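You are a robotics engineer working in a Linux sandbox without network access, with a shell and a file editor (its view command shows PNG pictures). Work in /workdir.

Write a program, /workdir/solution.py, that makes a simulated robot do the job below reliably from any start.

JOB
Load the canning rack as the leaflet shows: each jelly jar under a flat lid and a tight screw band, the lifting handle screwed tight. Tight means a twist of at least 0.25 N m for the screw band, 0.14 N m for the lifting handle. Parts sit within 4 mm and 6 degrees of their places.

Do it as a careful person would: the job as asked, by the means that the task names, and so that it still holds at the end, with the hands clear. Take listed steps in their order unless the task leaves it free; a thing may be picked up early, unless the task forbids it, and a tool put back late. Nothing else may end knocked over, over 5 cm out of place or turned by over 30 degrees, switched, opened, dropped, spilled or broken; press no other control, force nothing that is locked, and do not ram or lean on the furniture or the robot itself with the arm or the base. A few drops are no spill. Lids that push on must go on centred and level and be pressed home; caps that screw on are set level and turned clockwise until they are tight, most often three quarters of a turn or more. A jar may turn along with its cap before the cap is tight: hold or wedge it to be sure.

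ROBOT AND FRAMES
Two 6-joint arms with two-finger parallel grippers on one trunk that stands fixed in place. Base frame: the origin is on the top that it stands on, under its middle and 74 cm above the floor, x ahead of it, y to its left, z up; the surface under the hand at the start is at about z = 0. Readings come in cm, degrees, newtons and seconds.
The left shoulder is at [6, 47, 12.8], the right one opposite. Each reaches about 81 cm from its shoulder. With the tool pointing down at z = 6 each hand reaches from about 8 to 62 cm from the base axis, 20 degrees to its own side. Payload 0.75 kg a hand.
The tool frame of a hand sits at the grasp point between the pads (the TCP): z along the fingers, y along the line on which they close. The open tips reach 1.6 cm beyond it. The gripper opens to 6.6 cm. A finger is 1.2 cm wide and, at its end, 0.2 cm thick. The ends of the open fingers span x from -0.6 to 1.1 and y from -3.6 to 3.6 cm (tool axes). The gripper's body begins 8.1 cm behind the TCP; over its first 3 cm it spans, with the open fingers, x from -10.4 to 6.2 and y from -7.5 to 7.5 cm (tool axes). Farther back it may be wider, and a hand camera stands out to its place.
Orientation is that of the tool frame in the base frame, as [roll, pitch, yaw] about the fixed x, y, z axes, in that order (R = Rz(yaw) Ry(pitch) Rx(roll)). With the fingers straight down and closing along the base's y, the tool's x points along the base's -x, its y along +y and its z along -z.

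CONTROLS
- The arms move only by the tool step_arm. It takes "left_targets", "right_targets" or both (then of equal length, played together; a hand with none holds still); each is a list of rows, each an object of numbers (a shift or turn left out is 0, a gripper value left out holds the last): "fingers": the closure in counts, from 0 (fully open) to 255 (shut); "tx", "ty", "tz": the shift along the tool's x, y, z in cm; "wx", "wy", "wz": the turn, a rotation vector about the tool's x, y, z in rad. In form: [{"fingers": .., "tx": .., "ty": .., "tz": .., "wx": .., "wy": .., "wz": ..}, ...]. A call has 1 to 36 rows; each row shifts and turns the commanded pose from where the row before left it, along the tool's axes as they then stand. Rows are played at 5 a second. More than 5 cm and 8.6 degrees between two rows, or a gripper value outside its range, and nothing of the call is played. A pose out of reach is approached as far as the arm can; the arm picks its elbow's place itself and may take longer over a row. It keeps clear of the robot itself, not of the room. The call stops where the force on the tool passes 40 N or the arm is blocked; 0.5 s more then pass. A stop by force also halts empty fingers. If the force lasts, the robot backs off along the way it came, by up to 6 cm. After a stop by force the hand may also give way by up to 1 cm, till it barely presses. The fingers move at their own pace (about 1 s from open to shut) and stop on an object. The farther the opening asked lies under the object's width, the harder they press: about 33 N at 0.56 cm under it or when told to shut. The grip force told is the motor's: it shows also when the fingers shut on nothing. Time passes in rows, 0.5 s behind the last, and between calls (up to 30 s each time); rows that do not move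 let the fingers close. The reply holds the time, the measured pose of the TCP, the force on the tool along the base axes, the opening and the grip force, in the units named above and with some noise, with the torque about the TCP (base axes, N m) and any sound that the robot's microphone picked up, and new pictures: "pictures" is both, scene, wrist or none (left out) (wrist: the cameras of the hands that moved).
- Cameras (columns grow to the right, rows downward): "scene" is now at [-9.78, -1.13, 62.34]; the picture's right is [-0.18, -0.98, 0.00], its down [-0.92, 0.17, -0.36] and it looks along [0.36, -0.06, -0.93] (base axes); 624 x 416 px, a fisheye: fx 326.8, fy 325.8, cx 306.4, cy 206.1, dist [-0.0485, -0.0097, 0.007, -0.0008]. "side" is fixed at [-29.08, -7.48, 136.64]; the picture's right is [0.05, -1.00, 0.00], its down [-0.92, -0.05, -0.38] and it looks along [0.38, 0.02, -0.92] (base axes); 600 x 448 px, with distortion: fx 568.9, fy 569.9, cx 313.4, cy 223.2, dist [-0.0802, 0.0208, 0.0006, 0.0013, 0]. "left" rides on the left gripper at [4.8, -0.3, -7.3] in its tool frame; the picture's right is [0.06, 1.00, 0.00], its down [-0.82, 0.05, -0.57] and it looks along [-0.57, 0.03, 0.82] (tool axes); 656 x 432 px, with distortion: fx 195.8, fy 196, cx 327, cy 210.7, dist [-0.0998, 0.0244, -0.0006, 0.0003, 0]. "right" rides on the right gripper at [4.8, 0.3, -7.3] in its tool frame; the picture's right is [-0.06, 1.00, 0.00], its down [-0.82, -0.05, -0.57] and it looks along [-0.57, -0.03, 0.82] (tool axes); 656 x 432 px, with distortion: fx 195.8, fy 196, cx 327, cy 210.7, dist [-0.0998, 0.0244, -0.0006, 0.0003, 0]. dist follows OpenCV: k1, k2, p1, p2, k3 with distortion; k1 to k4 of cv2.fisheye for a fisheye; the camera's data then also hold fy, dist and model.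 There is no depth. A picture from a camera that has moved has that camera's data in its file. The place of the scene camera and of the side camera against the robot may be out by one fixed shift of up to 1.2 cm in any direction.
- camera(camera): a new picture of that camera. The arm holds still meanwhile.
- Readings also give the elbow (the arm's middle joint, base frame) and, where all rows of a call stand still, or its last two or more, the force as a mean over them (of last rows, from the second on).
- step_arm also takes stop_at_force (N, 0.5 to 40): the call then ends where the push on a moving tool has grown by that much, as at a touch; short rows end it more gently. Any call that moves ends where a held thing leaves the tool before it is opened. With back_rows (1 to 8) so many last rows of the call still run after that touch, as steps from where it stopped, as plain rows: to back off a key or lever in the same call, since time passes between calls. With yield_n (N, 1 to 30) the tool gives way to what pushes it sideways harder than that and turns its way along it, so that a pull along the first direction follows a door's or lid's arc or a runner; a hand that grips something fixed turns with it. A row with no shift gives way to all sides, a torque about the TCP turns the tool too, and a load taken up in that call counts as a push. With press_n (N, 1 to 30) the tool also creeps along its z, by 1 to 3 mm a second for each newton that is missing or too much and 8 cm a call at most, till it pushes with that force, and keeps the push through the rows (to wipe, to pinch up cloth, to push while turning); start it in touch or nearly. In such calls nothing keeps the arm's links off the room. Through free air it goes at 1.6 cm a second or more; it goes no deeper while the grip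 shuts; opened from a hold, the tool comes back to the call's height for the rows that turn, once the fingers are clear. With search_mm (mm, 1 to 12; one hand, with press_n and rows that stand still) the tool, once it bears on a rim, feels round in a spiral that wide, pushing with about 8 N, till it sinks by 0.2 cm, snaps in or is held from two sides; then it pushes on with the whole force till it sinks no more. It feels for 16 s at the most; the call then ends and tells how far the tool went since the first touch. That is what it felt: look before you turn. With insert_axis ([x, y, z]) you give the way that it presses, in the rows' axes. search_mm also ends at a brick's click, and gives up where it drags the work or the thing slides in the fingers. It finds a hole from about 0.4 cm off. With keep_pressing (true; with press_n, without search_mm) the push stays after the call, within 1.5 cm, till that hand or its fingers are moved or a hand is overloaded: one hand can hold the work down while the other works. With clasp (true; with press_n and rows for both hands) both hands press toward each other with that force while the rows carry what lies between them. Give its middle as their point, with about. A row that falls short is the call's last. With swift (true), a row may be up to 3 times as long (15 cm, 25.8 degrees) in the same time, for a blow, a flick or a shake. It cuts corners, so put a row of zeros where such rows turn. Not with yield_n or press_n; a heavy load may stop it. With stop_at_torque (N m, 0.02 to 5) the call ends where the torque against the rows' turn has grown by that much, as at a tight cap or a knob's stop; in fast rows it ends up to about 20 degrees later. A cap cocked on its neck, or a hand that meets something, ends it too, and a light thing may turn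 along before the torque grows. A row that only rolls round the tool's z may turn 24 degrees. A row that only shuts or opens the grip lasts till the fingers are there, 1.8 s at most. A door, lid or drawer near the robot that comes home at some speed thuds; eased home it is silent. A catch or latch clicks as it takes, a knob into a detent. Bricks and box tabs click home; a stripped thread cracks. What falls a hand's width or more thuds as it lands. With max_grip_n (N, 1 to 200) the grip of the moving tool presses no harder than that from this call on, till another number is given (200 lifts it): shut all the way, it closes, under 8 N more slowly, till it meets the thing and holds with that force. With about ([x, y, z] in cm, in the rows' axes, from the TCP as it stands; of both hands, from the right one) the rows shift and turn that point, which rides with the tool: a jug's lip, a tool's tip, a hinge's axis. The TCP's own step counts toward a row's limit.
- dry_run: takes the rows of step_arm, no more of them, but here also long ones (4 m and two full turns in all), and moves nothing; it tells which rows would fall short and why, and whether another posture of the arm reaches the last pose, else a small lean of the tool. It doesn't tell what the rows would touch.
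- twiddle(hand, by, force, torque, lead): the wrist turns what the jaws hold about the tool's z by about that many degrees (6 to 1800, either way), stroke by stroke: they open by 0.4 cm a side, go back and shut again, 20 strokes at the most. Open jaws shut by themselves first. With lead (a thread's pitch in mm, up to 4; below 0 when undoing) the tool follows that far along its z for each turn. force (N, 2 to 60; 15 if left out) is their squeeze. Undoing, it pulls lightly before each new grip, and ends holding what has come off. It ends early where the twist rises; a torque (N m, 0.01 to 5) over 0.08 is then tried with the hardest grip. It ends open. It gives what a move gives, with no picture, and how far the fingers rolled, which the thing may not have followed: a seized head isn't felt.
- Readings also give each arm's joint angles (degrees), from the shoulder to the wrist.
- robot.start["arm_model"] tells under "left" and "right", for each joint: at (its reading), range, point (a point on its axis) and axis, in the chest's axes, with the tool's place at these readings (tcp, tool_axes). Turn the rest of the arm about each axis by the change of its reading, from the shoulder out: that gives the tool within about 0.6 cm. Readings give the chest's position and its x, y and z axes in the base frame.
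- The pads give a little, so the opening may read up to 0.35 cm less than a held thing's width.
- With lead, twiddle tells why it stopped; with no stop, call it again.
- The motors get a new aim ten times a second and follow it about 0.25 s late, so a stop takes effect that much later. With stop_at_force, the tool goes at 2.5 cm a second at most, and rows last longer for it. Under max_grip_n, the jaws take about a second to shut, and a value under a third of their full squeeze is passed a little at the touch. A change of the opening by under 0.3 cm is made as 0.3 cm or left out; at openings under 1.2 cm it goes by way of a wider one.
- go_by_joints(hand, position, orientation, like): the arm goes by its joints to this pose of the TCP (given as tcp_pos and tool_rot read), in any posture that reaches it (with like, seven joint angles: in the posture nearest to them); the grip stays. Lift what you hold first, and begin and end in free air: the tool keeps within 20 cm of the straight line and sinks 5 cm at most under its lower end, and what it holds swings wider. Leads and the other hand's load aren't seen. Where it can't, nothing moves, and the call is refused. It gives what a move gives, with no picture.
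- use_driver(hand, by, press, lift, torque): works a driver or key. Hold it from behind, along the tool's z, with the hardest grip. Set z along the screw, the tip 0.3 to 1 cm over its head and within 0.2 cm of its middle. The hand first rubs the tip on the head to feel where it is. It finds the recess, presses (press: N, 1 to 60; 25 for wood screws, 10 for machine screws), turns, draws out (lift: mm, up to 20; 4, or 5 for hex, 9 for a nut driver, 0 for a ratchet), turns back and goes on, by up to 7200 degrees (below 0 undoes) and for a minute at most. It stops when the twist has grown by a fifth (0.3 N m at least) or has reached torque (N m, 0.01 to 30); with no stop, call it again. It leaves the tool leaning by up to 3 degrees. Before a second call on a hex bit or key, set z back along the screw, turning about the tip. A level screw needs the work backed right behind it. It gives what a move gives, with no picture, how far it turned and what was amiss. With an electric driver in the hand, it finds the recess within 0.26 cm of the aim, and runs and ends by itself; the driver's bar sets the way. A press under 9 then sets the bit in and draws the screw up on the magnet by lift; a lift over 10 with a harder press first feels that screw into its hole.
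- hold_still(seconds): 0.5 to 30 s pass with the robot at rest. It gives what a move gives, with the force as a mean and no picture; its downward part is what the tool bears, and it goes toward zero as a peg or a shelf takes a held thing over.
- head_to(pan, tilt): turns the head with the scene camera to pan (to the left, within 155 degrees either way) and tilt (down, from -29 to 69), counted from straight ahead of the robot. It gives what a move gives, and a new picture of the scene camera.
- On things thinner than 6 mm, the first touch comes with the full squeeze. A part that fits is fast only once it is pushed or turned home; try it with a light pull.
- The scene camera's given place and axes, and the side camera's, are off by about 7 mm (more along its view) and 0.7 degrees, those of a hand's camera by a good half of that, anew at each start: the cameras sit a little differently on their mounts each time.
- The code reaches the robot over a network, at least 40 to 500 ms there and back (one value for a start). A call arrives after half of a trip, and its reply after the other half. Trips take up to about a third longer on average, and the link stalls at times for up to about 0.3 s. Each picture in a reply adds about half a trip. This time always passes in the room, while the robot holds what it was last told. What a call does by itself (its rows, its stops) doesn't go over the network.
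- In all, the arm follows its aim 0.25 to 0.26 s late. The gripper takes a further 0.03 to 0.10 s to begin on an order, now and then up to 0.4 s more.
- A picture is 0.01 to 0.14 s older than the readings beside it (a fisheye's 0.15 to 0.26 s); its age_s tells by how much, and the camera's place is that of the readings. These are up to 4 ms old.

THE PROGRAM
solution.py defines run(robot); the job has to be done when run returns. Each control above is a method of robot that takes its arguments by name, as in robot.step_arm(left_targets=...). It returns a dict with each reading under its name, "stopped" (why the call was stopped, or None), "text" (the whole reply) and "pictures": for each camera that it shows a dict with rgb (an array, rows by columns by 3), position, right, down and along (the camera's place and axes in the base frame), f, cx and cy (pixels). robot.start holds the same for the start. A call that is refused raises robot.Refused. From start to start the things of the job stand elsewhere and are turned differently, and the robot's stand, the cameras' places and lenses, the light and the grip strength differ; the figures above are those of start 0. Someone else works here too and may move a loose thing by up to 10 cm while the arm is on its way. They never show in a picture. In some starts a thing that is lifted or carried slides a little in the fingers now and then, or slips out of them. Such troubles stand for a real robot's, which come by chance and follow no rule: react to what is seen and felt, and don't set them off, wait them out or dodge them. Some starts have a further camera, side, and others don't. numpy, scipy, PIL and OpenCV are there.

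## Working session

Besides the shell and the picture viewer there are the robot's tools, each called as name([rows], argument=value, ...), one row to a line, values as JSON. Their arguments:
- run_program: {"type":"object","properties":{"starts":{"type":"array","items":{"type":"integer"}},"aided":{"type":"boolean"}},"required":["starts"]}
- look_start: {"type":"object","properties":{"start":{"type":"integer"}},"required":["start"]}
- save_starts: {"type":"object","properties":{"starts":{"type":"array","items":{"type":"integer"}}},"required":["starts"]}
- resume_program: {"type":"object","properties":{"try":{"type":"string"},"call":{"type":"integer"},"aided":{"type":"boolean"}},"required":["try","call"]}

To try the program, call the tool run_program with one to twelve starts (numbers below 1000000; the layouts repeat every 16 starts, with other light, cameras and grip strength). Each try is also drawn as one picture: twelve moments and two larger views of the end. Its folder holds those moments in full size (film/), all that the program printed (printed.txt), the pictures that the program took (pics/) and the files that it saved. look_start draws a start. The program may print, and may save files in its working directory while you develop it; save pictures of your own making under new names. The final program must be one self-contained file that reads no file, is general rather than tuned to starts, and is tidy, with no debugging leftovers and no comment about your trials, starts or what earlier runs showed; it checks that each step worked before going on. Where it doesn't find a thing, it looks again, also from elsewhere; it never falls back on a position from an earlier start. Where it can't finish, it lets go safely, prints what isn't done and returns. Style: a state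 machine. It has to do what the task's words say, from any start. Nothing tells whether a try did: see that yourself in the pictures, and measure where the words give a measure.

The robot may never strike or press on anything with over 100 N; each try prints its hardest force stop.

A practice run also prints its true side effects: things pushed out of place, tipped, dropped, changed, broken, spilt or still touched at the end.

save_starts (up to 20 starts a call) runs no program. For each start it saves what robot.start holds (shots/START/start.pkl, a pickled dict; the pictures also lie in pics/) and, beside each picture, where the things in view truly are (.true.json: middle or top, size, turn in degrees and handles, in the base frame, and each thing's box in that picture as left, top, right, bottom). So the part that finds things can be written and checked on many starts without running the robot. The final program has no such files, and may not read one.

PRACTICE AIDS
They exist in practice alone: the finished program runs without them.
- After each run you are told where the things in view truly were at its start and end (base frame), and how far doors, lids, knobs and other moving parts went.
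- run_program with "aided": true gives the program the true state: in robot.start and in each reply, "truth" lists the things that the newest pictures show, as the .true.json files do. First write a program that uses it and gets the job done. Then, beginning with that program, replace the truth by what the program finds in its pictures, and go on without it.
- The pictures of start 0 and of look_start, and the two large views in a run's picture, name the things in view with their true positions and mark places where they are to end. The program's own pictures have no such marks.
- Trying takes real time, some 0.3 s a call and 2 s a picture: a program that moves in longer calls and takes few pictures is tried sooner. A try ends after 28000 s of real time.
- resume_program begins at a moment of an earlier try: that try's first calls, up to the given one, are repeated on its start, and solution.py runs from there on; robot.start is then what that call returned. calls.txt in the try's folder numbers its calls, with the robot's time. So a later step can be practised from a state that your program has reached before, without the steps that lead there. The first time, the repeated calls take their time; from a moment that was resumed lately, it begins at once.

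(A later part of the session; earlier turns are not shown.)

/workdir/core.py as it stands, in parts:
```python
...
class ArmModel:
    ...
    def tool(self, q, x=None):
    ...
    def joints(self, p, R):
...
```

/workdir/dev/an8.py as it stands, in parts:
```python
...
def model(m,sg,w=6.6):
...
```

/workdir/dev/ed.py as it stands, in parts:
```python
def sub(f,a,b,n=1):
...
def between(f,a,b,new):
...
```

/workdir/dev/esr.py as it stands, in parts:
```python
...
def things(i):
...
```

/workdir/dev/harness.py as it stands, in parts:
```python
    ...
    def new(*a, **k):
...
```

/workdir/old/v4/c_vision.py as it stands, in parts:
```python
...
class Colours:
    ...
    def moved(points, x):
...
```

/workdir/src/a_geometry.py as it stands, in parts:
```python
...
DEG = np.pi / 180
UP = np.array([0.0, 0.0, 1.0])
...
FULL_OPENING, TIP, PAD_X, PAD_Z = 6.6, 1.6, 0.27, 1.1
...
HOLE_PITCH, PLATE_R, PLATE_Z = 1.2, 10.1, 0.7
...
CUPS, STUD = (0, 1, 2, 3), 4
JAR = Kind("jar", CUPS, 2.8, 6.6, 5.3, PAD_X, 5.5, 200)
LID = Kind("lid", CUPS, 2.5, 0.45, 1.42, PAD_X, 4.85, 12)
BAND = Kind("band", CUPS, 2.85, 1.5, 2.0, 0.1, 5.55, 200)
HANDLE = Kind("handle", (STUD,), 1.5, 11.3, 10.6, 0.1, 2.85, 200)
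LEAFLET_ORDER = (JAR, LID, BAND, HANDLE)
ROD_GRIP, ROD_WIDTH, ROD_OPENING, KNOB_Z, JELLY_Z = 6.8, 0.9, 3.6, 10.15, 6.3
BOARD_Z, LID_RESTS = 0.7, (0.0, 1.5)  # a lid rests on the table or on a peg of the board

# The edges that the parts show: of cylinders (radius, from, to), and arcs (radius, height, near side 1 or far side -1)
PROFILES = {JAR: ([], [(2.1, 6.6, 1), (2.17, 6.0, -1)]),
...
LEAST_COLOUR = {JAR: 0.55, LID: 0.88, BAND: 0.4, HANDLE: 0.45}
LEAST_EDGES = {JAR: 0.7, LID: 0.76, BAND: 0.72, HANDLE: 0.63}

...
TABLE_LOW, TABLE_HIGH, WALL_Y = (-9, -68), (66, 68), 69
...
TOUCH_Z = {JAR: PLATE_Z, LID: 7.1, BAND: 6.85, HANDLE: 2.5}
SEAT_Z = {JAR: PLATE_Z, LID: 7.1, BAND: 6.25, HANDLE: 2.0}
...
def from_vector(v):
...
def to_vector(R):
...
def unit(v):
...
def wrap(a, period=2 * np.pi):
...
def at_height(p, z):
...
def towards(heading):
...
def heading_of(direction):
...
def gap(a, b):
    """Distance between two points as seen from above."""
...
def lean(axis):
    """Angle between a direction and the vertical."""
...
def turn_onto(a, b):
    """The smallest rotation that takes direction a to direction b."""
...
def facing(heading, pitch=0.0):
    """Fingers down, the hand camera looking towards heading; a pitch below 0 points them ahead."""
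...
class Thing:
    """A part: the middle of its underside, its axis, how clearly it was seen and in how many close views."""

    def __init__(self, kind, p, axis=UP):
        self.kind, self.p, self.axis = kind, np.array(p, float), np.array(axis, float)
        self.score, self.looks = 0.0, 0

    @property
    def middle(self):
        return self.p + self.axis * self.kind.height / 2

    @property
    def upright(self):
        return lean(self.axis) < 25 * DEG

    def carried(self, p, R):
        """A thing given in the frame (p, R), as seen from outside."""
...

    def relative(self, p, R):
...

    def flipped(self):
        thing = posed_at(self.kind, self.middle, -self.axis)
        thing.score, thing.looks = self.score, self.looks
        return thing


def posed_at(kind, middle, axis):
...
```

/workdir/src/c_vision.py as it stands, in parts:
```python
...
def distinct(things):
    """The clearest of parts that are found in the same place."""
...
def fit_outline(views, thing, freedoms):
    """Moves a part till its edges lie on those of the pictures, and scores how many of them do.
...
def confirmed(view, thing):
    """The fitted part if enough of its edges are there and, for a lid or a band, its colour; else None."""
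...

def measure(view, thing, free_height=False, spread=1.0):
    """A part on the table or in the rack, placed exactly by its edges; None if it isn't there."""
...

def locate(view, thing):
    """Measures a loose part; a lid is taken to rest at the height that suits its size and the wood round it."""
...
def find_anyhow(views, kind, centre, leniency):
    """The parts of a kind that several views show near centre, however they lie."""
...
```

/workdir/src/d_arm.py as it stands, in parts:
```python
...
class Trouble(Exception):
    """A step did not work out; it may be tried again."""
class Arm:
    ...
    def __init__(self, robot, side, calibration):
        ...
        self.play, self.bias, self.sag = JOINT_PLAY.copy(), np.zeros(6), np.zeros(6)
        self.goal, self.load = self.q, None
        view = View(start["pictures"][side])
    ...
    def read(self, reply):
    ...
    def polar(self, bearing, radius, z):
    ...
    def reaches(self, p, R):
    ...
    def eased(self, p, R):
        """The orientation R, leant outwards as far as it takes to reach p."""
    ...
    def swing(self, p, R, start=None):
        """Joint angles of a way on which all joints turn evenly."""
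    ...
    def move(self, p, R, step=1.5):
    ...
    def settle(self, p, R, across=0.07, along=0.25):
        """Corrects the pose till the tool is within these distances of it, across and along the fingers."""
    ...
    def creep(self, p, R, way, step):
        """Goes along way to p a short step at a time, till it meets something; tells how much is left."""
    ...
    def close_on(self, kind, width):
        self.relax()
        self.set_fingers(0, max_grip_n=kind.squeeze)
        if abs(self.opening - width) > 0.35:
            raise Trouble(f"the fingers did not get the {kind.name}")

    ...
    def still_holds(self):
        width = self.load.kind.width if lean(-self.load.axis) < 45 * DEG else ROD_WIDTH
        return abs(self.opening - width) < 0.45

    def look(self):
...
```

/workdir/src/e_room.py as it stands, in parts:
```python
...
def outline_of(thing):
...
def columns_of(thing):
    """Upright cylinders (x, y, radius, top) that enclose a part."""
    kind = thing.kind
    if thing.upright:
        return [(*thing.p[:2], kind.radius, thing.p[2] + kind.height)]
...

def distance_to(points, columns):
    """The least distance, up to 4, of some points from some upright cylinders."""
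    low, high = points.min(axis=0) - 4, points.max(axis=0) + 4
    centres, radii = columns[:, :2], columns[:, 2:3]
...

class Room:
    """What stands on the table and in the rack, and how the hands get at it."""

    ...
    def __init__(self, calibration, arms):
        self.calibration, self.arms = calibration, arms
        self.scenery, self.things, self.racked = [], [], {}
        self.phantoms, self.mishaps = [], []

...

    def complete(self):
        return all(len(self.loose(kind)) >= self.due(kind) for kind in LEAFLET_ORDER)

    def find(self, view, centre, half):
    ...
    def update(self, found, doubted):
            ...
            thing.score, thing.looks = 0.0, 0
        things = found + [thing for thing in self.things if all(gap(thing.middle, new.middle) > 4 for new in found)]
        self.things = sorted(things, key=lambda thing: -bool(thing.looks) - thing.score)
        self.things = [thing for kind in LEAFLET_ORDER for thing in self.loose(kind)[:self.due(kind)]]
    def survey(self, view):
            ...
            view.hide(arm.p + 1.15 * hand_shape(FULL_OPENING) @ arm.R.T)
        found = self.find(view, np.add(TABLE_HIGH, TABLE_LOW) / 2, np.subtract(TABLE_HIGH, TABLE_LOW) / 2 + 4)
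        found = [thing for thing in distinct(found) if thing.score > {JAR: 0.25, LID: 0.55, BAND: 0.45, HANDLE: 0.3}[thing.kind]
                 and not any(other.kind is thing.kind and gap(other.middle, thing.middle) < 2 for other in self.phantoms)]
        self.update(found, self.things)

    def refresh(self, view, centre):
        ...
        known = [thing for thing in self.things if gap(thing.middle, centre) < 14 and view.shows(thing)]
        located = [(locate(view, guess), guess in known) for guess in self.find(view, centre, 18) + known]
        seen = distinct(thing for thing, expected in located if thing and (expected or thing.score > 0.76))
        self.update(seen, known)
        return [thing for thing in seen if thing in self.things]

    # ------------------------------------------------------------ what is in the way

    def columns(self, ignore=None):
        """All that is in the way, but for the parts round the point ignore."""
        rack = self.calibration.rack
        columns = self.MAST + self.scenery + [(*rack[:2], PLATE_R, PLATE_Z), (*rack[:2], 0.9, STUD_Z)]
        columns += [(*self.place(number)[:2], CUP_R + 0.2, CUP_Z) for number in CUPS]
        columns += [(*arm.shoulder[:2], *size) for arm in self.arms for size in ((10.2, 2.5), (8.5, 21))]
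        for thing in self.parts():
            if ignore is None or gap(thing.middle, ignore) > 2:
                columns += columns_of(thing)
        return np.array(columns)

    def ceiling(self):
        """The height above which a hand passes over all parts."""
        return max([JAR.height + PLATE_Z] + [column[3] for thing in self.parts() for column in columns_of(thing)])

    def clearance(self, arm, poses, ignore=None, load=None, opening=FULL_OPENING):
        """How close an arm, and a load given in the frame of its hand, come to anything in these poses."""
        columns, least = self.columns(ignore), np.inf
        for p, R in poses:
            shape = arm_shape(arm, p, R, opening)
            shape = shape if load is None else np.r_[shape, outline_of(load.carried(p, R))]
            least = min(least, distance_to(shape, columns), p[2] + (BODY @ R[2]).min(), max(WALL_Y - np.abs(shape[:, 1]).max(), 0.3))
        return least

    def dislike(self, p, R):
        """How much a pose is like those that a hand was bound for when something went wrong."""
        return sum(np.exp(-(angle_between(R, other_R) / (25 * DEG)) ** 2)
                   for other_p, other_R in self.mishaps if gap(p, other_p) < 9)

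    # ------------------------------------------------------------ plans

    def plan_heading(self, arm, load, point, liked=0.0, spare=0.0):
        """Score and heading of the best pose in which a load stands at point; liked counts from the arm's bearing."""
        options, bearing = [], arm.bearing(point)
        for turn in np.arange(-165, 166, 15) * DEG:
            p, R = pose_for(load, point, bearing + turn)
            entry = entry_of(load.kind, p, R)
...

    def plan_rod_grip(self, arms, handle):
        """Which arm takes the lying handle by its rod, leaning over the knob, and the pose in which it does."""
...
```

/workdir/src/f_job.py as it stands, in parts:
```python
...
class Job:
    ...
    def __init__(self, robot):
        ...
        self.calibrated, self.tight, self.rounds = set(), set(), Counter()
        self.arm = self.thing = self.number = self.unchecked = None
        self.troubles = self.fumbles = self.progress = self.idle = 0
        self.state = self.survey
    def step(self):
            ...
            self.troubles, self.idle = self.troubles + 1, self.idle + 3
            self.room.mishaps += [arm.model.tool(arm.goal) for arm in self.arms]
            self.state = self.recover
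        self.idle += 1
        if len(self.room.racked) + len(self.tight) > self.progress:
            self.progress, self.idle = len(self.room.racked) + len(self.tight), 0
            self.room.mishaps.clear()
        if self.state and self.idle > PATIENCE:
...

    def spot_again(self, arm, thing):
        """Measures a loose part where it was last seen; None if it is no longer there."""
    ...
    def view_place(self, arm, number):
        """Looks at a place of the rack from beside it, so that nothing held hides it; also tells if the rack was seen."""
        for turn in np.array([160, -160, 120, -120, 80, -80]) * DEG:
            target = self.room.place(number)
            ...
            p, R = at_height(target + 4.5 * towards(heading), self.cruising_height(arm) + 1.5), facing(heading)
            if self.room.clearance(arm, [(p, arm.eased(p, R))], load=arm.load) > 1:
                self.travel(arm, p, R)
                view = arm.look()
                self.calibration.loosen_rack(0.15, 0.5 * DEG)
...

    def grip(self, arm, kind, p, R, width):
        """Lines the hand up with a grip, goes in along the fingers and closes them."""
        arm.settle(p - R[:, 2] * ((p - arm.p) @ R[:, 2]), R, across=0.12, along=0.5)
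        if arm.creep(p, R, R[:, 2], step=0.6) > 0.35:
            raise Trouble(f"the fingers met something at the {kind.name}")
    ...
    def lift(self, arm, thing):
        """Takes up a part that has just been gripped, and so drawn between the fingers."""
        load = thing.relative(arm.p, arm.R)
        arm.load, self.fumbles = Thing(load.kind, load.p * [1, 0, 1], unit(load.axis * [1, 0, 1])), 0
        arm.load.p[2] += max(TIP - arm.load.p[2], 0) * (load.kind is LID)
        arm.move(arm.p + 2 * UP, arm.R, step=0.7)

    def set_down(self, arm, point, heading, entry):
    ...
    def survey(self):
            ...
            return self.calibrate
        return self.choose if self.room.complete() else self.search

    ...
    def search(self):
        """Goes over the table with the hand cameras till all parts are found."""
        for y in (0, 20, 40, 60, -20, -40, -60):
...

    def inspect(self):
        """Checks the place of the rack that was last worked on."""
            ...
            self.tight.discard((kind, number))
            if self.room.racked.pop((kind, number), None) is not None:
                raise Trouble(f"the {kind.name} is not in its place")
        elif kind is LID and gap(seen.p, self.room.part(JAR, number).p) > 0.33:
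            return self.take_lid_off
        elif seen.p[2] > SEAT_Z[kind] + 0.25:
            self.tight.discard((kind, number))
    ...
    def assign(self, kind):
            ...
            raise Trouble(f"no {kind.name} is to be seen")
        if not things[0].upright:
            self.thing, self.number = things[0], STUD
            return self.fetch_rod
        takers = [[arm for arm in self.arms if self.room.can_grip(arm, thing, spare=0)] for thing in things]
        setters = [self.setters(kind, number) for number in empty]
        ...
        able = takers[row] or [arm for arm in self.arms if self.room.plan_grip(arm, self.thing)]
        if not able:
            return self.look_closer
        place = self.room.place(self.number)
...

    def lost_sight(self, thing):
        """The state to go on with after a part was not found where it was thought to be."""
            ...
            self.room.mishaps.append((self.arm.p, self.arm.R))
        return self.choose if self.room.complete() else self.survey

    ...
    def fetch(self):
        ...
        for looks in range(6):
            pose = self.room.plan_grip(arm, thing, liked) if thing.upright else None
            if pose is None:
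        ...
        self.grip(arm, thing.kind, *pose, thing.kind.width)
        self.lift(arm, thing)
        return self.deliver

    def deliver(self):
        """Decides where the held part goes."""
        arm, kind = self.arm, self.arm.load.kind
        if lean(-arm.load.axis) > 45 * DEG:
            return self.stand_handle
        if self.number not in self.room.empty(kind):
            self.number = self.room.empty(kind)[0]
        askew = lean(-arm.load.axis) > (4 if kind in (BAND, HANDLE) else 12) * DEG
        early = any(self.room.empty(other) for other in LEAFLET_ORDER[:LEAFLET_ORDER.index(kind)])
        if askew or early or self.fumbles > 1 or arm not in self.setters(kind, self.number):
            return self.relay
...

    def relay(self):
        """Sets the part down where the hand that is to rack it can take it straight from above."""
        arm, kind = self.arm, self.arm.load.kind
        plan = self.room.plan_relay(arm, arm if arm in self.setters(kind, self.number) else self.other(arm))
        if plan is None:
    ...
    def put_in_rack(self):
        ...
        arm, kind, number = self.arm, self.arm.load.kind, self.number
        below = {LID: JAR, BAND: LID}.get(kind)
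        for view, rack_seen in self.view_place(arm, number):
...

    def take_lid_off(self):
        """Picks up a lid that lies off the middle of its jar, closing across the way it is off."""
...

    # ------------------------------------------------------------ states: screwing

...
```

```bash
cd /workdir; cat > /tmp/e.py <<'E'
exec(open('/workdir/dev/ed.py').read())
g='src/a_geometry.py'
sub(g,'ROD_GRIP, ROD_WIDTH, ROD_OPENING, KNOB_Z, JELLY_Z = 6.8, 0.9, 3.6, 10.15, 6.3\n','KNOB_Z, JELLY_Z = 10.15, 6.3\n')
sub(g,'''# The edges that the parts show''','''# Grips across a part that lies anyhow: height, width, and the least and most degrees between its axis and the hand
ANY_GRIPS = {JAR: ((4.0, 5.5, 0, 180), (2.2, 5.5, 120, 180)), LID: ((0.22, 4.85, 0, 180),), BAND: ((0.75, 5.55, 0, 180),),
             HANDLE: ((6.8, 0.9, 52, 124), (3.5, 0.9, 52, 124), (KNOB_Z, 2.85, 0, 25))}
TOPPLING = (30, 45, 58, 66)  # tilts in degrees from which a lid or a band comes to lie the right way up

# The edges that the parts show''')
sub(g,'''        self.score, self.looks = 0.0, 0

    @property
    def middle(self):
        return self.p + self.axis * self.kind.height / 2

    @property
    def upright(self):
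        return lean(self.axis) < 25 * DEG
''','''        self.score, self.looks, self.astray = 0.0, 0, lean(self.axis) > 1 * DEG

    @property
    def middle(self):
        return self.p + self.axis * self.kind.height / 2
''')
sub(g,'''    """A part: the middle of its underside, its axis, how clearly it was seen and in how many close views."""''',
'''    """A part: the middle of its underside, its axis, how clearly and in how many close views it was seen, and
    whether it is astray, that is, not simply upright on the table or on a peg."""''')
sub(g,'''    def flipped(self):
        thing = posed_at(self.kind, self.middle, -self.axis)
        thing.score, thing.looks = self.score, self.looks
        return thing
''','''    def moved(self, middle, axis):
        thing = posed_at(self.kind, middle, axis)
        thing.score, thing.looks = self.score, self.looks
        return thing

    def flipped(self):
        return self.moved(self.middle, -self.axis)
''')
a='src/d_arm.py'
sub(a,'self.goal, self.load = self.q, None','self.goal, self.load, self.width = self.q, None, 0.0')
sub(a,'''        self.set_fingers(0, max_grip_n=kind.squeeze)
''','''        self.set_fingers(0, max_grip_n=kind.squeeze)
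        self.width = width
''')
sub(a,'''        width = self.load.kind.width if lean(-self.load.axis) < 45 * DEG else ROD_WIDTH
        return abs(self.opening - width) < 0.45''','''        return abs(self.opening - self.width) < min(0.45, 0.75 * self.width)''')
r='src/e_room.py'
between(r,'    kind = thing.kind\n    if thing.upright','\n\ndef distance_to','''    kind, tilt = thing.kind, np.sin(lean(thing.axis))
    along = np.linspace(kind.height, 0, int(kind.height * tilt / 1.5) + 1 + thing.astray)
    return [(*point[:2], kind.radius, point[2] + kind.radius * tilt) for point in thing.p + along[:, None] * thing.axis]
''')
sub(r,'''class Room:
''','''def pinches(thing):
    """All ways to pinch a part: the point between the pads, the hand's directions across and along, and the width."""
    kind, level = thing.kind, unit(np.cross(thing.axis, UP) + [1e-9, 0, 0])
    for outward in (from_vector(thing.axis * turn) @ level for turn in np.arange(0, 360, 15) * DEG):
        for height, width, least, most in ANY_GRIPS[kind] if abs(outward[2]) < 0.3 else ():
            for slant in (slant for slant in range(-174, 181, 6) if least <= abs(slant) <= most):
                yield thing.p + height * thing.axis, outward, from_vector(outward * slant * DEG) @ -thing.axis, width
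        for across in (thing.axis, -thing.axis) if kind in (LID, BAND) and abs(thing.axis[2]) < 0.6 else ():
            yield thing.middle + (kind.radius - 0.7) * outward, across, -outward, kind.height


def laying(load):
    """How a load is laid on the table as upright as the hand allows: the tilt that is left in degrees, the direction
    in the tool frame that then points up, and the height of the TCP."""
    turn, outline = unit(to_vector(turn_onto(load.axis, -UP)) + 1e-9), outline_of(load)
    for tilt in (0, *TOPPLING) if load.kind in (LID, BAND) else (0, 90):
        up = from_vector(turn * tilt * DEG) @ load.axis
        resting, clear = -(outline @ up).min(), 0.6 - (BODY @ up).min()
        if clear - resting < 2.3 * (tilt in TOPPLING) and up[2] < 0:
            return tilt, up, max(resting, clear)
    return 180, -UP, outline[:, 2].max()


def any_grips(thing):
    """Poses in which a hand could take a part however it lies, with their widths; those that help most come first."""
    floor, grips = outline_of(thing)[:, 2].min() + (-0.2 if thing.kind is LID else 0.2), []
    for point, across, along, width in pinches(thing):
        if lean(-along) < 72 * DEG:
            R = np.c_[np.cross(across, along), across, along]
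            p = point - R @ [PAD_X, 0, 0.8]
            short = floor - p[2] - (hand_shape(opening_for(width)) @ R[2]).min()
            if short < 0.85:
                p = p + max(short, 0) * UP
                tilt, up, _ = laying(thing.relative(p, R))
                cost = tilt / 60 + 1.5 * (tilt > 70) + 0.5 * (lean(-along) ** 2 + lean(-up) ** 2) + 4 * abs(across[2])
                grips.append((cost + 0.5 * (width == thing.kind.height), p, R, width))
    return sorted(grips, key=lambda grip: grip[0])


def opening_for(width):
    return min(width + 1.4, FULL_OPENING)


def approach(thing, p, R):
    """The poses by which a hand comes to a part however it lies: above, then just clear of it."""
    entry = p - (thing.kind.radius + 1.8) * R[:, 2]
    return at_height(entry, max(entry[2] + 4, 13)), entry


class Room:
''')
sub(r,'self.phantoms, self.mishaps = [], []','self.phantoms, self.mishaps, self.upset = [], [], set()')
sub(r,'''    def complete(self):
        return all(len(self.loose(kind)) >= self.due(kind) for kind in LEAFLET_ORDER)
''','''    def missing(self):
        return [kind for kind in LEAFLET_ORDER if len(self.loose(kind)) < self.due(kind)]
''')
sub(r,'''        things = found + [thing for thing in self.things if all(gap(thing.middle, new.middle) > 4 for new in found)]''',
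'''        things = found + [thing for thing in self.things
                          if all(gap(thing.middle, new.middle) > (4 if new.kind is thing.kind else 2.5) for new in found)]''')
sub(r,'''        found = self.find(view, np.add(TABLE_HIGH, TABLE_LOW) / 2, np.subtract(TABLE_HIGH, TABLE_LOW) / 2 + 4)
        found = [thing for thing in distinct(found) if thing.score > {JAR: 0.25, LID: 0.55, BAND: 0.45, HANDLE: 0.3}[thing.kind]
                 and not any(other.kind is thing.kind and gap(other.middle, thing.middle) < 2 for other in self.phantoms)]
        self.update(found, self.things)
''','''        self.guesses = self.find(view, np.add(TABLE_HIGH, TABLE_LOW) / 2, np.subtract(TABLE_HIGH, TABLE_LOW) / 2 + 4)
        found = [thing for thing in distinct(self.guesses) if thing.score > LEAST_GUESS[thing.kind]
                 and not any(other.kind is thing.kind and gap(other.middle, thing.middle) < 2 for other in self.phantoms)]
        self.update(found, self.things)
''')
sub(g,'LEAST_EDGES =','LEAST_GUESS = {JAR: 0.25, LID: 0.55, BAND: 0.45, HANDLE: 0.3}\nLEAST_EDGES =')
sub(r,'self.scenery, self.things, self.racked = [], [], {}','self.scenery, self.things, self.guesses, self.racked = [], [], [], {}')
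sub(r,'''        located = [(locate(view, guess), guess in known) for guess in self.find(view, centre, 18) + known]
''','''        self.guesses = self.find(view, centre, 18)
        located = [(locate(view, guess), guess in known) for guess in self.guesses + known]
''')
sub(r,'''        return [thing for thing in seen if thing in self.things]
''','''        return [thing for thing in seen if thing in self.things]

    def suspects(self, kind):
        """Where the last view hinted at a part of a kind that is not accounted for."""
        guesses = [guess for guess in self.guesses if guess.kind is kind and guess.score > 0.45 * LEAST_GUESS[kind]
                   and all(gap(guess.middle, thing.middle) > 3 for thing in self.things)]
        return [guess.middle for guess in distinct(guesses)[:3]]

    def screen(self, view):
        """Tells a view what the parts in the rack hide from it."""
        view.screens = [(x, y, radius - 0.1, top - 0.3) for key in self.racked for x, y, radius, top in columns_of(self.part(*key))]
        return view

    def examine(self, views, kind, centre, leniency):
        """Takes in the parts of a kind that views from all round centre show, however they lie."""
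        racked, loose = [self.part(*key) for key in self.racked if key[0] is kind], []
        for thing in find_anyhow([self.screen(view) for view in views], kind, centre, leniency):
            number = min(kind.places, key=lambda number: gap(self.place(number), thing.p))
            if number in self.empty(kind) and self.is_seated(thing, number):
                self.record(number, Thing(kind, thing.p))
            elif all(np.linalg.norm(thing.middle - other.middle) > 1.2 for other in racked):
                thing.looks = thing.looks if gap(thing.middle, centre) < 4.5 else 1
                loose.append(self.at_rest(thing))
        self.update(loose, [])

    def is_seated(self, thing, number):
        kind = thing.kind
        if kind in BELOW and (BELOW[kind], number) not in self.racked:
            return False
        axis = self.part(JAR, number).p if kind in BELOW else self.place(number)
        return (lean(thing.axis) < 6 * DEG and gap(thing.p, axis) < (0.3 if kind is LID else 0.6)
                and SEAT_Z[kind] - 0.4 < thing.p[2] < TOUCH_Z[kind] + 0.3)

    def at_rest(self, thing):
        """A part put exactly as it rests on the table or on a peg, if it nearly is so; else it is astray."""
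        kind, slack = thing.kind, 14 if distance_to(outline_of(thing) * [1, 1, 0], self.columns(thing.middle)) > 0 else 6
        rests = [(UP, z + kind.height / 2) for z in (LID_RESTS if kind is LID else [0])] + [(-UP, kind.height / 2)]
        rests += [(unit(thing.axis * [1, 1, 0] + 1e-9), kind.radius)] * (kind in (JAR, HANDLE))
        for axis, z in rests if gap(thing.middle, self.calibration.rack) > PLATE_R + 1 else ():
            if axis @ thing.axis > np.cos(slack * DEG) and abs(thing.middle[2] - z) < 0.25 + slack / 50:
                return thing.moved(at_height(thing.middle, z), axis)
        thing.astray = True
        return thing
''')
sub(g,'LEAFLET_ORDER = (JAR, LID, BAND, HANDLE)\n','LEAFLET_ORDER, BELOW = (JAR, LID, BAND, HANDLE), {LID: JAR, BAND: LID}\n')
sub(r,'''        """The height above which a hand passes over all parts."""
        return max([JAR.height + PLATE_Z] + [column[3] for thing in self.parts() for column in columns_of(thing)])''',
'''        """The height above which a hand passes over all parts, even over a lost one that lies on others."""
        lost = any(kind in self.upset for kind in self.missing())
        return max([JAR.height + PLATE_Z + 5.5 * lost] + [column[3] for thing in self.parts() for column in columns_of(thing)])''')
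between(r,'    def plan_rod_grip(self',None,'''    def plan_any_grip(self, thing):
        """The arm, pose and width with which to take a part however it lies."""
        best = -np.inf, None
        for cost, p, R, width in any_grips(thing):
            above, entry = approach(thing, p, R)
            for arm in (arm for arm in self.arms if 1.5 - cost > best[0] and arm.reaches(p, R) and arm.reaches(entry, R)):
                ways = ([(p + 0.5 * UP, R)], [(point, R) for point in (p - 1.6 * R[:, 2], entry, above, p + 3 * UP, p + 8 * UP)])
                rooms = np.minimum([self.clearance(arm, way, thing.middle, opening=opening_for(width)) for way in ways], 1.5)
                score = rooms.mean() - 4 * max(0.15 - rooms.min(), 0) - cost - 1.5 * self.dislike(p, R) - 0.01 * gap(p, arm.shoulder)
                if rooms.min() > -0.25 and score > best[0]:
                    best = score, (arm, p, R, width)
        return best[1]

    def plan_laying(self, arm, taker):
        """The part as arm lays it on a free spot for taker, and the heading at which it does so."""
        load = arm.load
        for spot in self.free_spots(load.kind, [arm, taker]):
            options = []
            for turn in np.arange(-165, 166, 15) * DEG if self.can_grip(taker, spot) else ():
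                p, R = laid(load, spot.p, arm.bearing(spot.p) + turn)
                poses = way_in(p, R) + [(p + 9 * UP, R)]
                if all(arm.reaches(*pose) for pose in poses):
                    room, q = self.clearance(arm, poses, load=load), arm.model.joints(p, R)
                    cost = 0.5 * abs(q[3]) + 0.1 * abs(q[5]) + 0.3 * q[4] + self.dislike(p, R)
                    options += [(min(room, 2) - cost, arm.bearing(spot.p) + turn)] if room > 0.5 else []
            if options:
                return spot, max(options)[1]
        return None
''')
sub(r,'''def any_grips(thing):''','''def laid(load, point, heading):
    """The pose of a hand as it lays its load on point."""
    _, up, height = laying(load)
    R = turn_onto(facing(heading) @ up, UP) @ facing(heading)
    return at_height(point - R @ load.middle, height), R


def any_grips(thing):''')
sub(r,'The part as arm lays it on a free spot for taker, and the heading at which it does so.','A spot, and a heading, at which arm lays down a load that it holds anyhow, for taker.')
j='src/f_job.py'
sub(j,'''        self.arm = self.thing = self.number = self.unchecked = None
        self.troubles = self.fumbles = self.progress = self.idle = 0''','''        self.arm = self.thing = self.number = self.unchecked = self.last_seen = None
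        self.troubles = self.fumbles = self.searches = self.progress = self.idle = 0''')
sub(j,'''            self.room.mishaps += [arm.model.tool(arm.goal) for arm in self.arms]
''','''            self.room.mishaps += [arm.model.tool(arm.goal) for arm in self.arms]
            if self.thing is not None:
                self.room.upset.add(self.thing.kind)
                self.last_seen = self.arm.p if self.arm.load is None else self.arm.load.carried(self.arm.p, self.arm.R).middle
''')
sub(j,'''            self.progress, self.idle = len(self.room.racked) + len(self.tight), 0
''','''            self.progress, self.idle, self.searches = len(self.room.racked) + len(self.tight), 0, 0
''')
sub(j,'''    def spot_again(self''','''    def look_round(self, kind, point):
        """Looks at a place from all sides for parts of a kind, however they lie."""
        arm, views = self.take_over(self.nearest(point)), []
        height = max(14, self.cruising_height(arm))
        for turn in np.arange(150, -151, -60) * DEG * np.sign(wrap(arm.heading - arm.bearing(arm.p)) + 1e-9):
            way = towards(arm.bearing(point) + turn)
            bearing, radius = arm.bearing(point - 3 * way), gap(point - 3 * way, arm.shoulder)
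            p = arm.polar(bearing, np.clip(radius, 23.5 - 2.5 * np.cos(turn), 57), height)
            R = facing(bearing + np.clip(wrap(heading_of(point + way - p) - bearing), -160 * DEG, 160 * DEG))
            if self.room.clearance(arm, [(p, arm.eased(p, R))], load=arm.load) > 1:
                self.travel(arm, p, R)
                views.append(arm.look())
        if len(views) > 1:
            self.room.examine(views, kind, point, 0.05 * min(self.searches, 3))

    def hints(self, kind):
        """Places where a missing part may be, the likeliest first."""
        rack = self.calibration.rack
        yield from self.room.suspects(kind)
        if kind in self.room.upset:
            yield from [self.last_seen] if self.last_seen is not None else []
            yield from [rack] + [rack + 8 * towards(self.calibration.rack_turn + turn * DEG) for turn in range(0, 360, 60)]
        for y in (0, 20, 40, 60, -20, -40, -60):
            for x in (2, 21, 40, 56):
                if kind in self.room.missing() and all(gap((x, y), arm.shoulder) > 12 for arm in self.arms):
                    self.scan(np.array([x, y, 0.0]))
                    yield from self.room.suspects(kind)

    def spot_again(self''')
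between(j,'''        for turn in np.array([160, -160, 120, -120, 80, -80]) * DEG:''','''            if self.room.clearance(arm, [(p, arm.eased(p, R))], load=arm.load) > 1:
                self.travel(arm, p, R)
                view = arm.look()''','''        def awkwardness(heading):
            beside = at_height(target + 4.5 * towards(heading), height)
            return 3 * (not arm.reaches(beside, facing(heading))) - min(gap(beside, self.calibration.rack), 10)

        target, height = self.room.place(number), self.cruising_height(arm) + 1.5
        for heading in sorted(arm.bearing(target) + np.array([160, -160, 120, -120, 80, -80, 40, -40, 0]) * DEG, key=awkwardness)[:6]:
            p, R = at_height(self.room.place(number) + 4.5 * towards(heading), height), facing(heading)
''')
sub(j,'''Looks at a place of the rack from beside it, so that nothing held hides it; also tells if the rack was seen.''','''Looks at a place of the rack from its outer side, so that nothing held hides it; also tells if the rack was seen.''')
sub(j,'''    def grip(self, arm, kind, p, R, width):''','''    def grip(self, arm, kind, p, R, width, slack=0.35):''')
sub(j,'step=0.6) > 0.35:','step=0.6) > slack:')
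between(j,'''        load = thing.relative(arm.p, arm.R)''','''        arm.move(arm.p + 2 * UP''','''        load = thing.relative(arm.p, arm.R)
        crosswise = abs(load.axis[1]) < 0.7
        arm.load = posed_at(load.kind, load.middle * [1, 0, 1], unit(load.axis * [crosswise, not crosswise, crosswise]))
        self.fumbles = 0
''')
sub(j,'return self.choose if self.room.complete() else self.search','return self.search if self.room.missing() else self.choose')
sub(j,'return self.choose if self.room.complete() else self.survey','return self.survey if self.room.missing() else self.choose')
between(j,'''        """Goes over the table with the hand cameras till''','''    def inspect(self)''','''        """Looks with the hand cameras for the parts that the survey has missed."""
        for kind in self.room.missing():
            tried = []
            for point in self.hints(kind):
                if kind in self.room.missing() and all(gap(point, other) > 4 for other in tried):
                    tried.append(point)
                    self.look_round(kind, point)
        self.searches += bool(self.room.missing())
        self.room.upset.update(self.room.missing())
        return self.choose

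''')
sub(j,'''            if self.room.racked.pop((kind, number), None) is not None:
                raise Trouble(f"the {kind.name} is not in its place")
        elif kind is LID and gap(seen.p, self.room.part(JAR, number).p) > 0.33:
            return self.take_lid_off
''','''            self.thing = self.room.racked.pop((kind, number), None)
            if self.thing is not None:
                raise Trouble(f"the {kind.name} is not in its place")
        elif kind is LID and gap(seen.p, self.room.part(JAR, number).p) > 0.33:
            del self.room.racked[kind, number]
            seen.astray = True
            self.room.update([seen], [])
''')
sub(j,'''        if not things[0].upright:
            self.thing, self.number = things[0], STUD
            return self.fetch_rod
''','''        things = [thing for thing in things if thing.astray] or things
''')
between(j,'''        if not able:
            return self.look_closer''','''    def lost_sight(self''','''        if self.thing.looks < 2 and (self.thing.astray or not able or kind in self.room.upset):
            return self.examine
        if self.thing.astray or not able:
            return self.fetch_anyhow
        place = self.room.place(self.number)
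        self.take_over(min(able, key=lambda arm: (arm not in setters[column], gap(arm.shoulder, place))))
        return self.fetch

    def examine(self):
        """Finds out exactly how the chosen part lies."""
        self.look_round(self.thing.kind, self.thing.middle)
        return self.lost_sight(self.thing)

''')
sub(j,'if thing.upright else None','if not thing.astray else None')
sub(j,'''        self.lift(arm, thing)
        return self.deliver
''','''        self.lift(arm, thing)
        arm.load.p[2] += max(TIP - arm.load.p[2], 0) * (thing.kind is LID)
        return self.deliver
''')
sub(j,'''        if lean(-arm.load.axis) > 45 * DEG:
            return self.stand_handle
        if self.number not in self.room.empty(kind):
            self.number = self.room.empty(kind)[0]
''','''        if self.number not in self.room.empty(kind):
            self.number = self.room.empty(kind)[0]
        if lean(-arm.load.axis) > 32 * DEG:
            return self.lay_down
''')
sub(j,'''    def relay(self):''','''    def taker(self, arm):
        """The hand that is to rack the part that arm holds."""
        return arm if arm in self.setters(arm.load.kind, self.number) else self.other(arm)

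    def relay(self):''')
sub(j,'self.room.plan_relay(arm, arm if arm in self.setters(kind, self.number) else self.other(arm))','self.room.plan_relay(arm, self.taker(arm))')
sub(j,'below = {LID: JAR, BAND: LID}.get(kind)','below = BELOW.get(kind)')
between(j,'''    def take_lid_off(self):''','''    # ------------------------------------------------------------ states: screwing''','''    def fetch_anyhow(self):
        """Picks up a part that is astray or hard to get at, after seeing that it is still there."""
        thing = self.thing
        plan = self.room.plan_any_grip(thing)
        if plan is None:
            thing.looks = 1
            raise Trouble(f"the {thing.kind.name} cannot be gripped where it is")
        arm, p, R, width = plan
        above, entry = approach(thing, p, R)
        self.rise(self.take_over(arm), 17)
        self.swing(arm, above, arm.eased(above, R))
        arm.set_fingers(opening_for(width))
        arm.move(entry, R, step=1.0)
        seen = shifted(self.room.screen(arm.look()), thing, spread=0.5)
        if seen.score < 0.35:
            self.back_off(arm)
            return self.lost_sight(thing)
        self.room.things.remove(thing)
        shift = (seen.p - thing.p) * (seen.score > 0.7)
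        self.grip(arm, thing.kind, p + shift, R, width, slack=0.7)
        self.lift(arm, thing.moved(thing.middle + shift, thing.axis))
        return self.lay_down

    def lay_down(self):
        """Lays the held part on a free spot as upright as the hand allows, to be taken from above after that."""
        arm = self.arm
        plan = self.room.plan_laying(arm, self.taker(arm)) or self.room.plan_laying(arm, arm)
        if plan is None:
            raise Trouble(f"there is no room to lay the {arm.load.kind.name} down")
        (spot, heading), tilt = plan, laying(arm.load)[0]
        p, R = laid(arm.load, spot.p, heading)
        self.rise(arm, 17)
        self.swing(arm, p + 9 * UP, R)
        arm.move(p + 3 * UP, R)
        if arm.load.kind is HANDLE and not tilt:
            self.see_load(arm, arm.look())
            p, R = laid(arm.load, spot.p, heading)
        arm.move(p + 1.2 * UP, R)
        arm.settle(p + 1.2 * UP, R, across=0.15)
        arm.creep(p - 0.5 * UP * (tilt not in TOPPLING), R, -UP, step=0.3)
        spot.astray = tilt > 0
        self.room.things.append(spot)
        self.withdraw(arm, 6)
        self.park(arm)
        return self.choose

''')
sub(j,'''        if seen.score < 0.35:
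            self.back_off(arm)
            return''','''        if seen.score < 0.35:
            arm.release()
            self.park(arm)
            return''')
c='src/c_vision.py'
between(c,'def measure(view','def locate(view','''def shifted(view, thing, spread, free_height=False):
    """A part moved on its level, or also along the line of sight, onto the edges of a picture."""
    none, steps = np.zeros(3), np.arange(-spread, spread + 0.01, 0.1)
    freedoms = [([1, 0, 0], none, steps), ([0, 1, 0], none, steps)]
    if free_height:
        ray = view.p - thing.p - thing.axis * thing.kind.height
        freedoms.append((ray / ray[2], none, [-0.6, -0.3, 0, 0.3, 0.6]))
    return fit_outline([view], thing, freedoms)


def measure(view, thing, spread=1.0, free_height=False):
    """A part on the table or in the rack, placed exactly by its edges; None if it isn't there."""
    return confirmed(view, shifted(view, thing, spread, free_height))


''')
E
python3 /tmp/e.py; ./build.sh dev/harness.py dev/cfg.py; grep -n "upright\b\|complete()\|ROD_\|measured\|regrip" src/*.py | grep -v '"""\|#' ; cat dev/fake.py
```

```text
2336 solution.py
src/f_job.py:218:    def regrip(self, thing, liked):
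src/f_job.py:511:        self.regrip(self.thing, 160 * DEG)
# kinematic stand-in: python3 dev/fake.py seed0 seed1 [move_p] [slip_p] [-v]
import sys, pickle, time, traceback, io, contextlib
exec(open('/workdir/core.py').read())
np.set_printoptions(precision=2, suppress=True, linewidth=200)
NAMES = {'homemade jelly jar': JAR, 'flat lid': LID, 'screw band': BAND, 'lifting handle': HANDLE}
LOW, HIGH = np.array([-175, -104, 2, -175, -105, -175]) * DEG, np.array([175, 70, 178, 175, 126, 175]) * DEG
class FA:
    pass
class Fake:
    class Refused(Exception): pass
    def __init__(s, seed, move_p, slip_p):
        s.rng = np.random.default_rng(seed); n = seed % 16; s.move_p, s.slip_p = move_p, slip_p
        s.start = pickle.load(open(f'/workdir/shots/{n}/start.pkl', 'rb')); s.T = pickle.load(open(f'/workdir/shots/{n}/truth.pkl', 'rb'))
        s.things, s.scenery, s.notes, s.calls, s.rows = [], [], [], 0, 0
        for t in s.T:
            c = np.array(t['centre']); a = t['yaw'] * DEG; u = towards(a); nn = towards(a + np.pi / 2)
            if t['name'] in NAMES:
                k = NAMES[t['name']]; s.things.append(Thing(k, c - u * k.height / 2, u) if t['tilt'] > 45 else Thing(k, at_height(c, t['foot_top_z'][0]))); s.things[-1].turned = 0
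            if t['name'] == 'canning rack': s.rack, s.turn = at_height(c, 0), wrap(a, np.pi / 2)
            if t['name'] == 'leaflet':
                nn *= np.sign(nn[0]); s.scenery += [(*(c + u * k + nn * (-9.65 + d))[:2], 1.8, h) for k in np.arange(-21, 22, 2) for d, h in LEAFLET_SLOPE]
            if t['name'] == 'lid board': s.scenery += [(*(c + u * k)[:2], 3.1, 0.7) for k in np.arange(-13, 14, 2)]
        s.arms = {}
        for side in ('left', 'right'):
            a = s.arms[side] = FA(); a.side = side; a.shoulder = np.array(s.start['chest position']) + s.start['arm_model'][side]['point'][1]
            a.p = np.array(s.start[side + '_tcp_pos']) - a.shoulder; a.R = Rotation.from_euler('xyz', s.start[side + '_tool_rot'], degrees=True).as_matrix()
            a.q = inverse(a.p, a.R); a.opening, a.held, a.twist = 6.6, None, 0
        s.cups = [s.rack + rot_z(s.turn + k * np.pi / 2) @ [CUP_OFFSET, CUP_OFFSET, 0] for k in range(4)]
    def note(s, *a):
        m = ' '.join(map(str, a)); print('   FAKE', s.calls, m); s.notes.append(m)
    def pose(s, a): p, R = forward(a.q); return p + a.shoulder, R
    def racked(s, t): return gap(t.p, s.rack) < 9
    def support(s, t):
        if not s.racked(t) or not t.upright: return 0.0
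        z = TOUCH_Z[t.kind]; return z + (SEAT_Z[t.kind] - z) * min(t.turned / s.need(t), 1)
    def need(s, t): return (450 if t.kind is BAND else 1440) * DEG
    def columns(s, skip=()):
        c = Room.MAST + [(*x[:2], x[2] - 1.2, x[3]) for x in s.scenery] + [(*s.rack[:2], PLATE_R, PLATE_Z)] + [(*c[:2], 3.4, CUP_Z) for c in s.cups] + [(*a.shoulder[:2], *z) for a in s.arms.values() for z in ((10, 2), (7.5, 20))]
        for t in s.things:
            if t not in skip and (t.upright or t.kind is not HANDLE): c = c + columns_of(t)
            elif t not in skip: c = c + [(*(t.p + t.axis * k)[:2], r, t.p[2] + r) for k, r in [(0.3, 1.4), (10.2, 1.5)] + [(k, .45) for k in range(1, 10)]]
        return np.array(c)
    def collide(s, a):
        p, R = s.pose(a); shape = p + hand_shape(round(a.opening, 1)) @ R.T
        near = [t for t in s.things if gap(t.middle, p) < 2.5 or t is a.held]
        d = distance_to(shape, s.columns(near))
        if d < -0.15 or shape[:, 2].min() < -0.1: s.hits.append(('hand', a.side, round(min(d, shape[:, 2].min()), 2), p.round(1)))
        if a.held and not s.racked(a.held):
            d = distance_to(outline_of(a.held), s.columns([a.held]))
            if d < -0.15: s.hits.append(('load', a.side, round(d, 2), p.round(1)))
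        b = [b for b in s.arms.values() if b is not a][0]; pb, Rb = s.pose(b)
        if gap(p, pb) < 35 and cKDTree(pb + hand_shape(round(b.opening, 1)) @ Rb.T).query(shape)[0].min() < 0.3: s.hits.append(('arms', p.round(1)))
    def fingers(s, a, counts):
        want = 6.6 * (1 - counts / 255); p, R = s.pose(a)
        if want > a.opening:
            a.opening = want
            if a.held: s.drop(a)
            return
        a.opening = want
        for t in s.things:
            l = t.relative(p, R); k = (np.array([PAD_X, 0, PAD_Z]) - l.p) @ l.axis; off = l.p + k * l.axis - [PAD_X, 0, PAD_Z]
            if -0.3 < k < t.kind.height + 0.3 and abs(off[0]) < 0.8 and abs(off[1]) < 0.7 and abs(off[2]) < 0.8:
                w = ROD_WIDTH if t.kind is HANDLE and 1 < k < 9 else t.kind.width
                if t.kind is LID and any(o.kind is BAND and gap(o.p, t.p) < 1 for o in s.things): continue
                if w > a.opening: a.opening, a.held, a.rel = w, t, Thing(t.kind, l.p - [0, off[1] * (not s.racked(t)), 0], l.axis)
        if a.held: a.slip = s.rng.integers(2, 14) if s.rng.random() < s.slip_p and not s.racked(a.held) else -1
    def drop(s, a):
        t, a.held = a.held, None; fall = t.p[2] - s.support(t)
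        if not t.upright or (fall > 0.7 and t.kind is HANDLE):
            t.axis = towards(s.rng.uniform(0, 6.3)) if t.upright else unit(t.axis * [1, 1, 0]); t.p = at_height(t.p, 1.5)
        else: t.axis, t.p = UP, at_height(t.p, s.support(t))
        if fall > 0.7: s.note('dropped', t.kind.name, 'by %.1f' % fall)
    def disturb(s):
        loose = [t for t in s.things if not s.racked(t) and all(a.held is not t for a in s.arms.values())]
        if not loose: return
        t = loose[s.rng.integers(len(loose))] if s.rng.random() < 0.5 or JOB.thing is None else min(loose, key=lambda t: gap(t.middle, JOB.thing.middle))
        for _ in range(30):
            n = Thing(t.kind, at_height(t.p + towards(s.rng.uniform(0, 6.3)) * s.rng.uniform(4, 10), 0 if t.upright else 1.5), t.axis); o = outline_of(n)
            if distance_to(o, s.columns([t])) > 0.5 and distance_to(o * [1, 1, 0], s.columns([t])) > 0.7 and o[:, 0].min() > -6 and np.abs(o[:, 1]).max() < 64 and min(gap(n.middle, a.shoulder) for a in s.arms.values()) < 56 and all(np.linalg.norm(s.pose(a)[0] - x.middle) > 10 for a in s.arms.values() for x in (n, t)):
                print('   FAKE moved', t.kind.name, t.p, n.p); t.p = n.p; return
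    def step_arm(s, left_targets=None, right_targets=None, pictures=None, max_grip_n=None):
        a = s.arms['left' if left_targets else 'right']; rows = left_targets or right_targets; s.calls += 1; s.rows += len(rows); s.hits = []; extra = {}
        assert len(rows) <= 36
        if len(rows) > 8 and s.rng.random() < s.move_p: s.disturb()
        for r in rows:
            if 'fingers' in r:
                if r is rows[0]: s.fingers(a, r['fingers'])
                continue
            t, w = np.array([r.get(k, 0) for k in ('tx', 'ty', 'tz')]), np.array([r.get(k, 0) for k in ('wx', 'wy', 'wz')])
            if np.linalg.norm(t) > 5 or np.linalg.norm(w) > (24 if np.abs(w[:2]).max() < 1e-5 and np.abs(t).max() < 1e-4 else 8.6) * DEG: raise s.Refused(f'row too long {t} {w}')
            a.p, a.R = a.p + a.R @ t, a.R @ from_vector(w); aim = inverse(a.p, a.R)
            if np.any(aim < LOW) or np.any(aim > HIGH) or np.abs(aim - a.q).max() > 60 * DEG:
                s.note('OUT OF REACH', a.side, aim / DEG, a.q / DEG); extra[a.side + ' hand out of reach'] = 1; a.p, a.R = forward(a.q); break
            R0 = s.pose(a)[1]; a.q = np.clip(a.q, aim - JOINT_PLAY, aim + JOINT_PLAY); p, R = s.pose(a); h = a.held
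            if h:
                both = all(b.held for b in s.arms.values()); spin = -to_vector(R @ R0.T)[2]
                seated = s.racked(h) and h.kind in (BAND, HANDLE) and h.p[2] < TOUCH_Z[h.kind] + 0.1
                if seated:
                    limit = s.need(h) + (30 * DEG if both or h.kind is HANDLE else -10 * DEG); h.turned = max(h.turned, min(h.turned + spin, limit))
                    a.twist = 0.05 + max(h.turned - s.need(h), 0) / DEG * 0.05
                    for b in s.arms.values(): b.twist = b.twist if b is a else -0.7 * a.twist * both
                n = a.rel.carried(p, R); low = s.support(h) - n.p[2] if n.upright else 0
                if low > 0: a.q = inverse(p + low * UP - a.shoulder, R); n.p[2] += low
                if both or (seated and low > -0.3): h.p[2] = s.support(h)
                else: h.p, h.axis = n.p, n.axis
                a.slip -= 1
                if a.slip == 0 and not s.racked(h) and distance_to(outline_of(h) * [1, 1, 0], s.columns([h])) > 0.5: s.drop(a); a.opening = 0
            else: a.twist = 0
            s.collide(a)
        if s.hits: s.note('HIT', JOB.state.__name__, len(s.hits), min(s.hits, key=lambda h: h[2] if len(h) > 2 else -9))
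        return dict(s.reply([a.side] if pictures else []), **extra)
    def reply(s, cams):
        out = dict(stopped=None, pictures={c: s.start['pictures'][c] for c in cams})
        for side, a in s.arms.items():
            p, R = s.pose(a); out.update({side + '_tcp_pos': p, side + '_tool_rot': Rotation.from_matrix(R).as_euler('xyz', degrees=True), side + '_opening': a.opening, side + '_moment': [0, 0, a.twist]})
        return out
    def head_to(s, pan, tilt):
        r = s.reply([]); s.calls += 1; R = rot_z(pan * DEG) @ rot_y((90 + tilt) * DEG) @ rot_z(-np.pi / 2)
        r['pictures']['scene'] = dict(s.start['pictures']['scene'], right=R[:, 0], down=R[:, 1], along=R[:, 2]); return r
def find_rack(view): return W.rack + np.r_[W.rng.normal(0, 0.7, 2), 0]
def find_scenery(view, rack): return W.scenery
def copy_of(t, noise=0.0, **k):
    n = Thing(t.kind, t.p + np.r_[W.rng.normal(0, noise, 2), 0], t.axis); n.score = 0.9; vars(n).update(k); return n
def find_things(view, centre, half):
    return [copy_of(t, 0.7 if view.fisheye else 0.1) for t in W.things if np.all(np.abs(t.middle[:2] - centre[:2]) < half) and view.sees(view.project([t.middle]))[0] and all(a.held is not t for a in W.arms.values())]
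def measure(view, thing, free_height=False, spread=1.0):
    T = [t for t in W.things if t.kind is thing.kind and gap(t.middle, thing.middle) < spread * 1.2 and view.sees(view.project(outline_of(t))).mean() > 0.4]
    return copy_of(T[0], 0.04, measured=True) if T else None
def locate(view, thing): return measure(view, thing, spread=2)
def measure_held(view, load, p, R):
    T = [t for t in W.things if t.kind is load.kind and np.linalg.norm(t.middle - load.carried(p, R).middle) < 2]
    return Thing(load.kind, T[0].relative(p, R).p * [1, 0, 1], unit(T[0].relative(p, R).axis * [1, 0, 1])) if T else load
def check_rack(arm, view): arm.model.calibration.x[38:] = [*W.rack[:2], W.turn]; return True
Arm.check_rack = check_rack; ArmModel.add_fingers = lambda *a: True
def attempt(seed, move_p, slip_p, verbose):
    global W, JOB
    W = Fake(seed, move_p, slip_p); JOB = Job(W); out = io.StringIO(); count = Counter(); t0 = time.process_time(); slow = 0
    with contextlib.redirect_stdout(sys.stdout if verbose else out):
        try:
            while JOB.state:
                name = JOB.state.__name__; count[name] += 1; t1 = time.process_time()
                if name not in ('choose', 'deliver'): print(W.calls, name, JOB.arm and JOB.arm.side, JOB.thing and (JOB.thing.kind.name, JOB.thing.p), JOB.number)
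                JOB.step()
        except Exception: W.notes.append(traceback.format_exc()); print(W.notes[-1])
    ok = all(W.racked(t) and abs(t.p[2] - SEAT_Z[t.kind]) < 0.1 and min(gap(t.p, c) for c in W.cups + [W.rack]) < 0.4 for t in W.things)
    msgs = [l for l in out.getvalue().split('\n') if l and not l[0].isdigit() and not l.startswith(('   FAKE', 'The rack'))]
    print(seed, 'L%d' % (seed % 16), 'OK' if ok else 'FAILED', 'calls', W.calls, 'rows', W.rows, 'cpu %.0f' % (time.process_time() - t0), {k: count[k] for k in ('relay', 'survey', 'search', 'recover', 'look_closer')}, flush=True)
    for m, c in Counter(W.notes + msgs).most_common(6): print('      ', c, m[-400:])
if __name__ == '__main__':
    a = [x for x in sys.argv[1:] if x != '-v'] + [0, 0]
    for seed in range(int(a[0]), int(a[1])): attempt(seed, float(a[2]), float(a[3]), '-v' in sys.argv)
```

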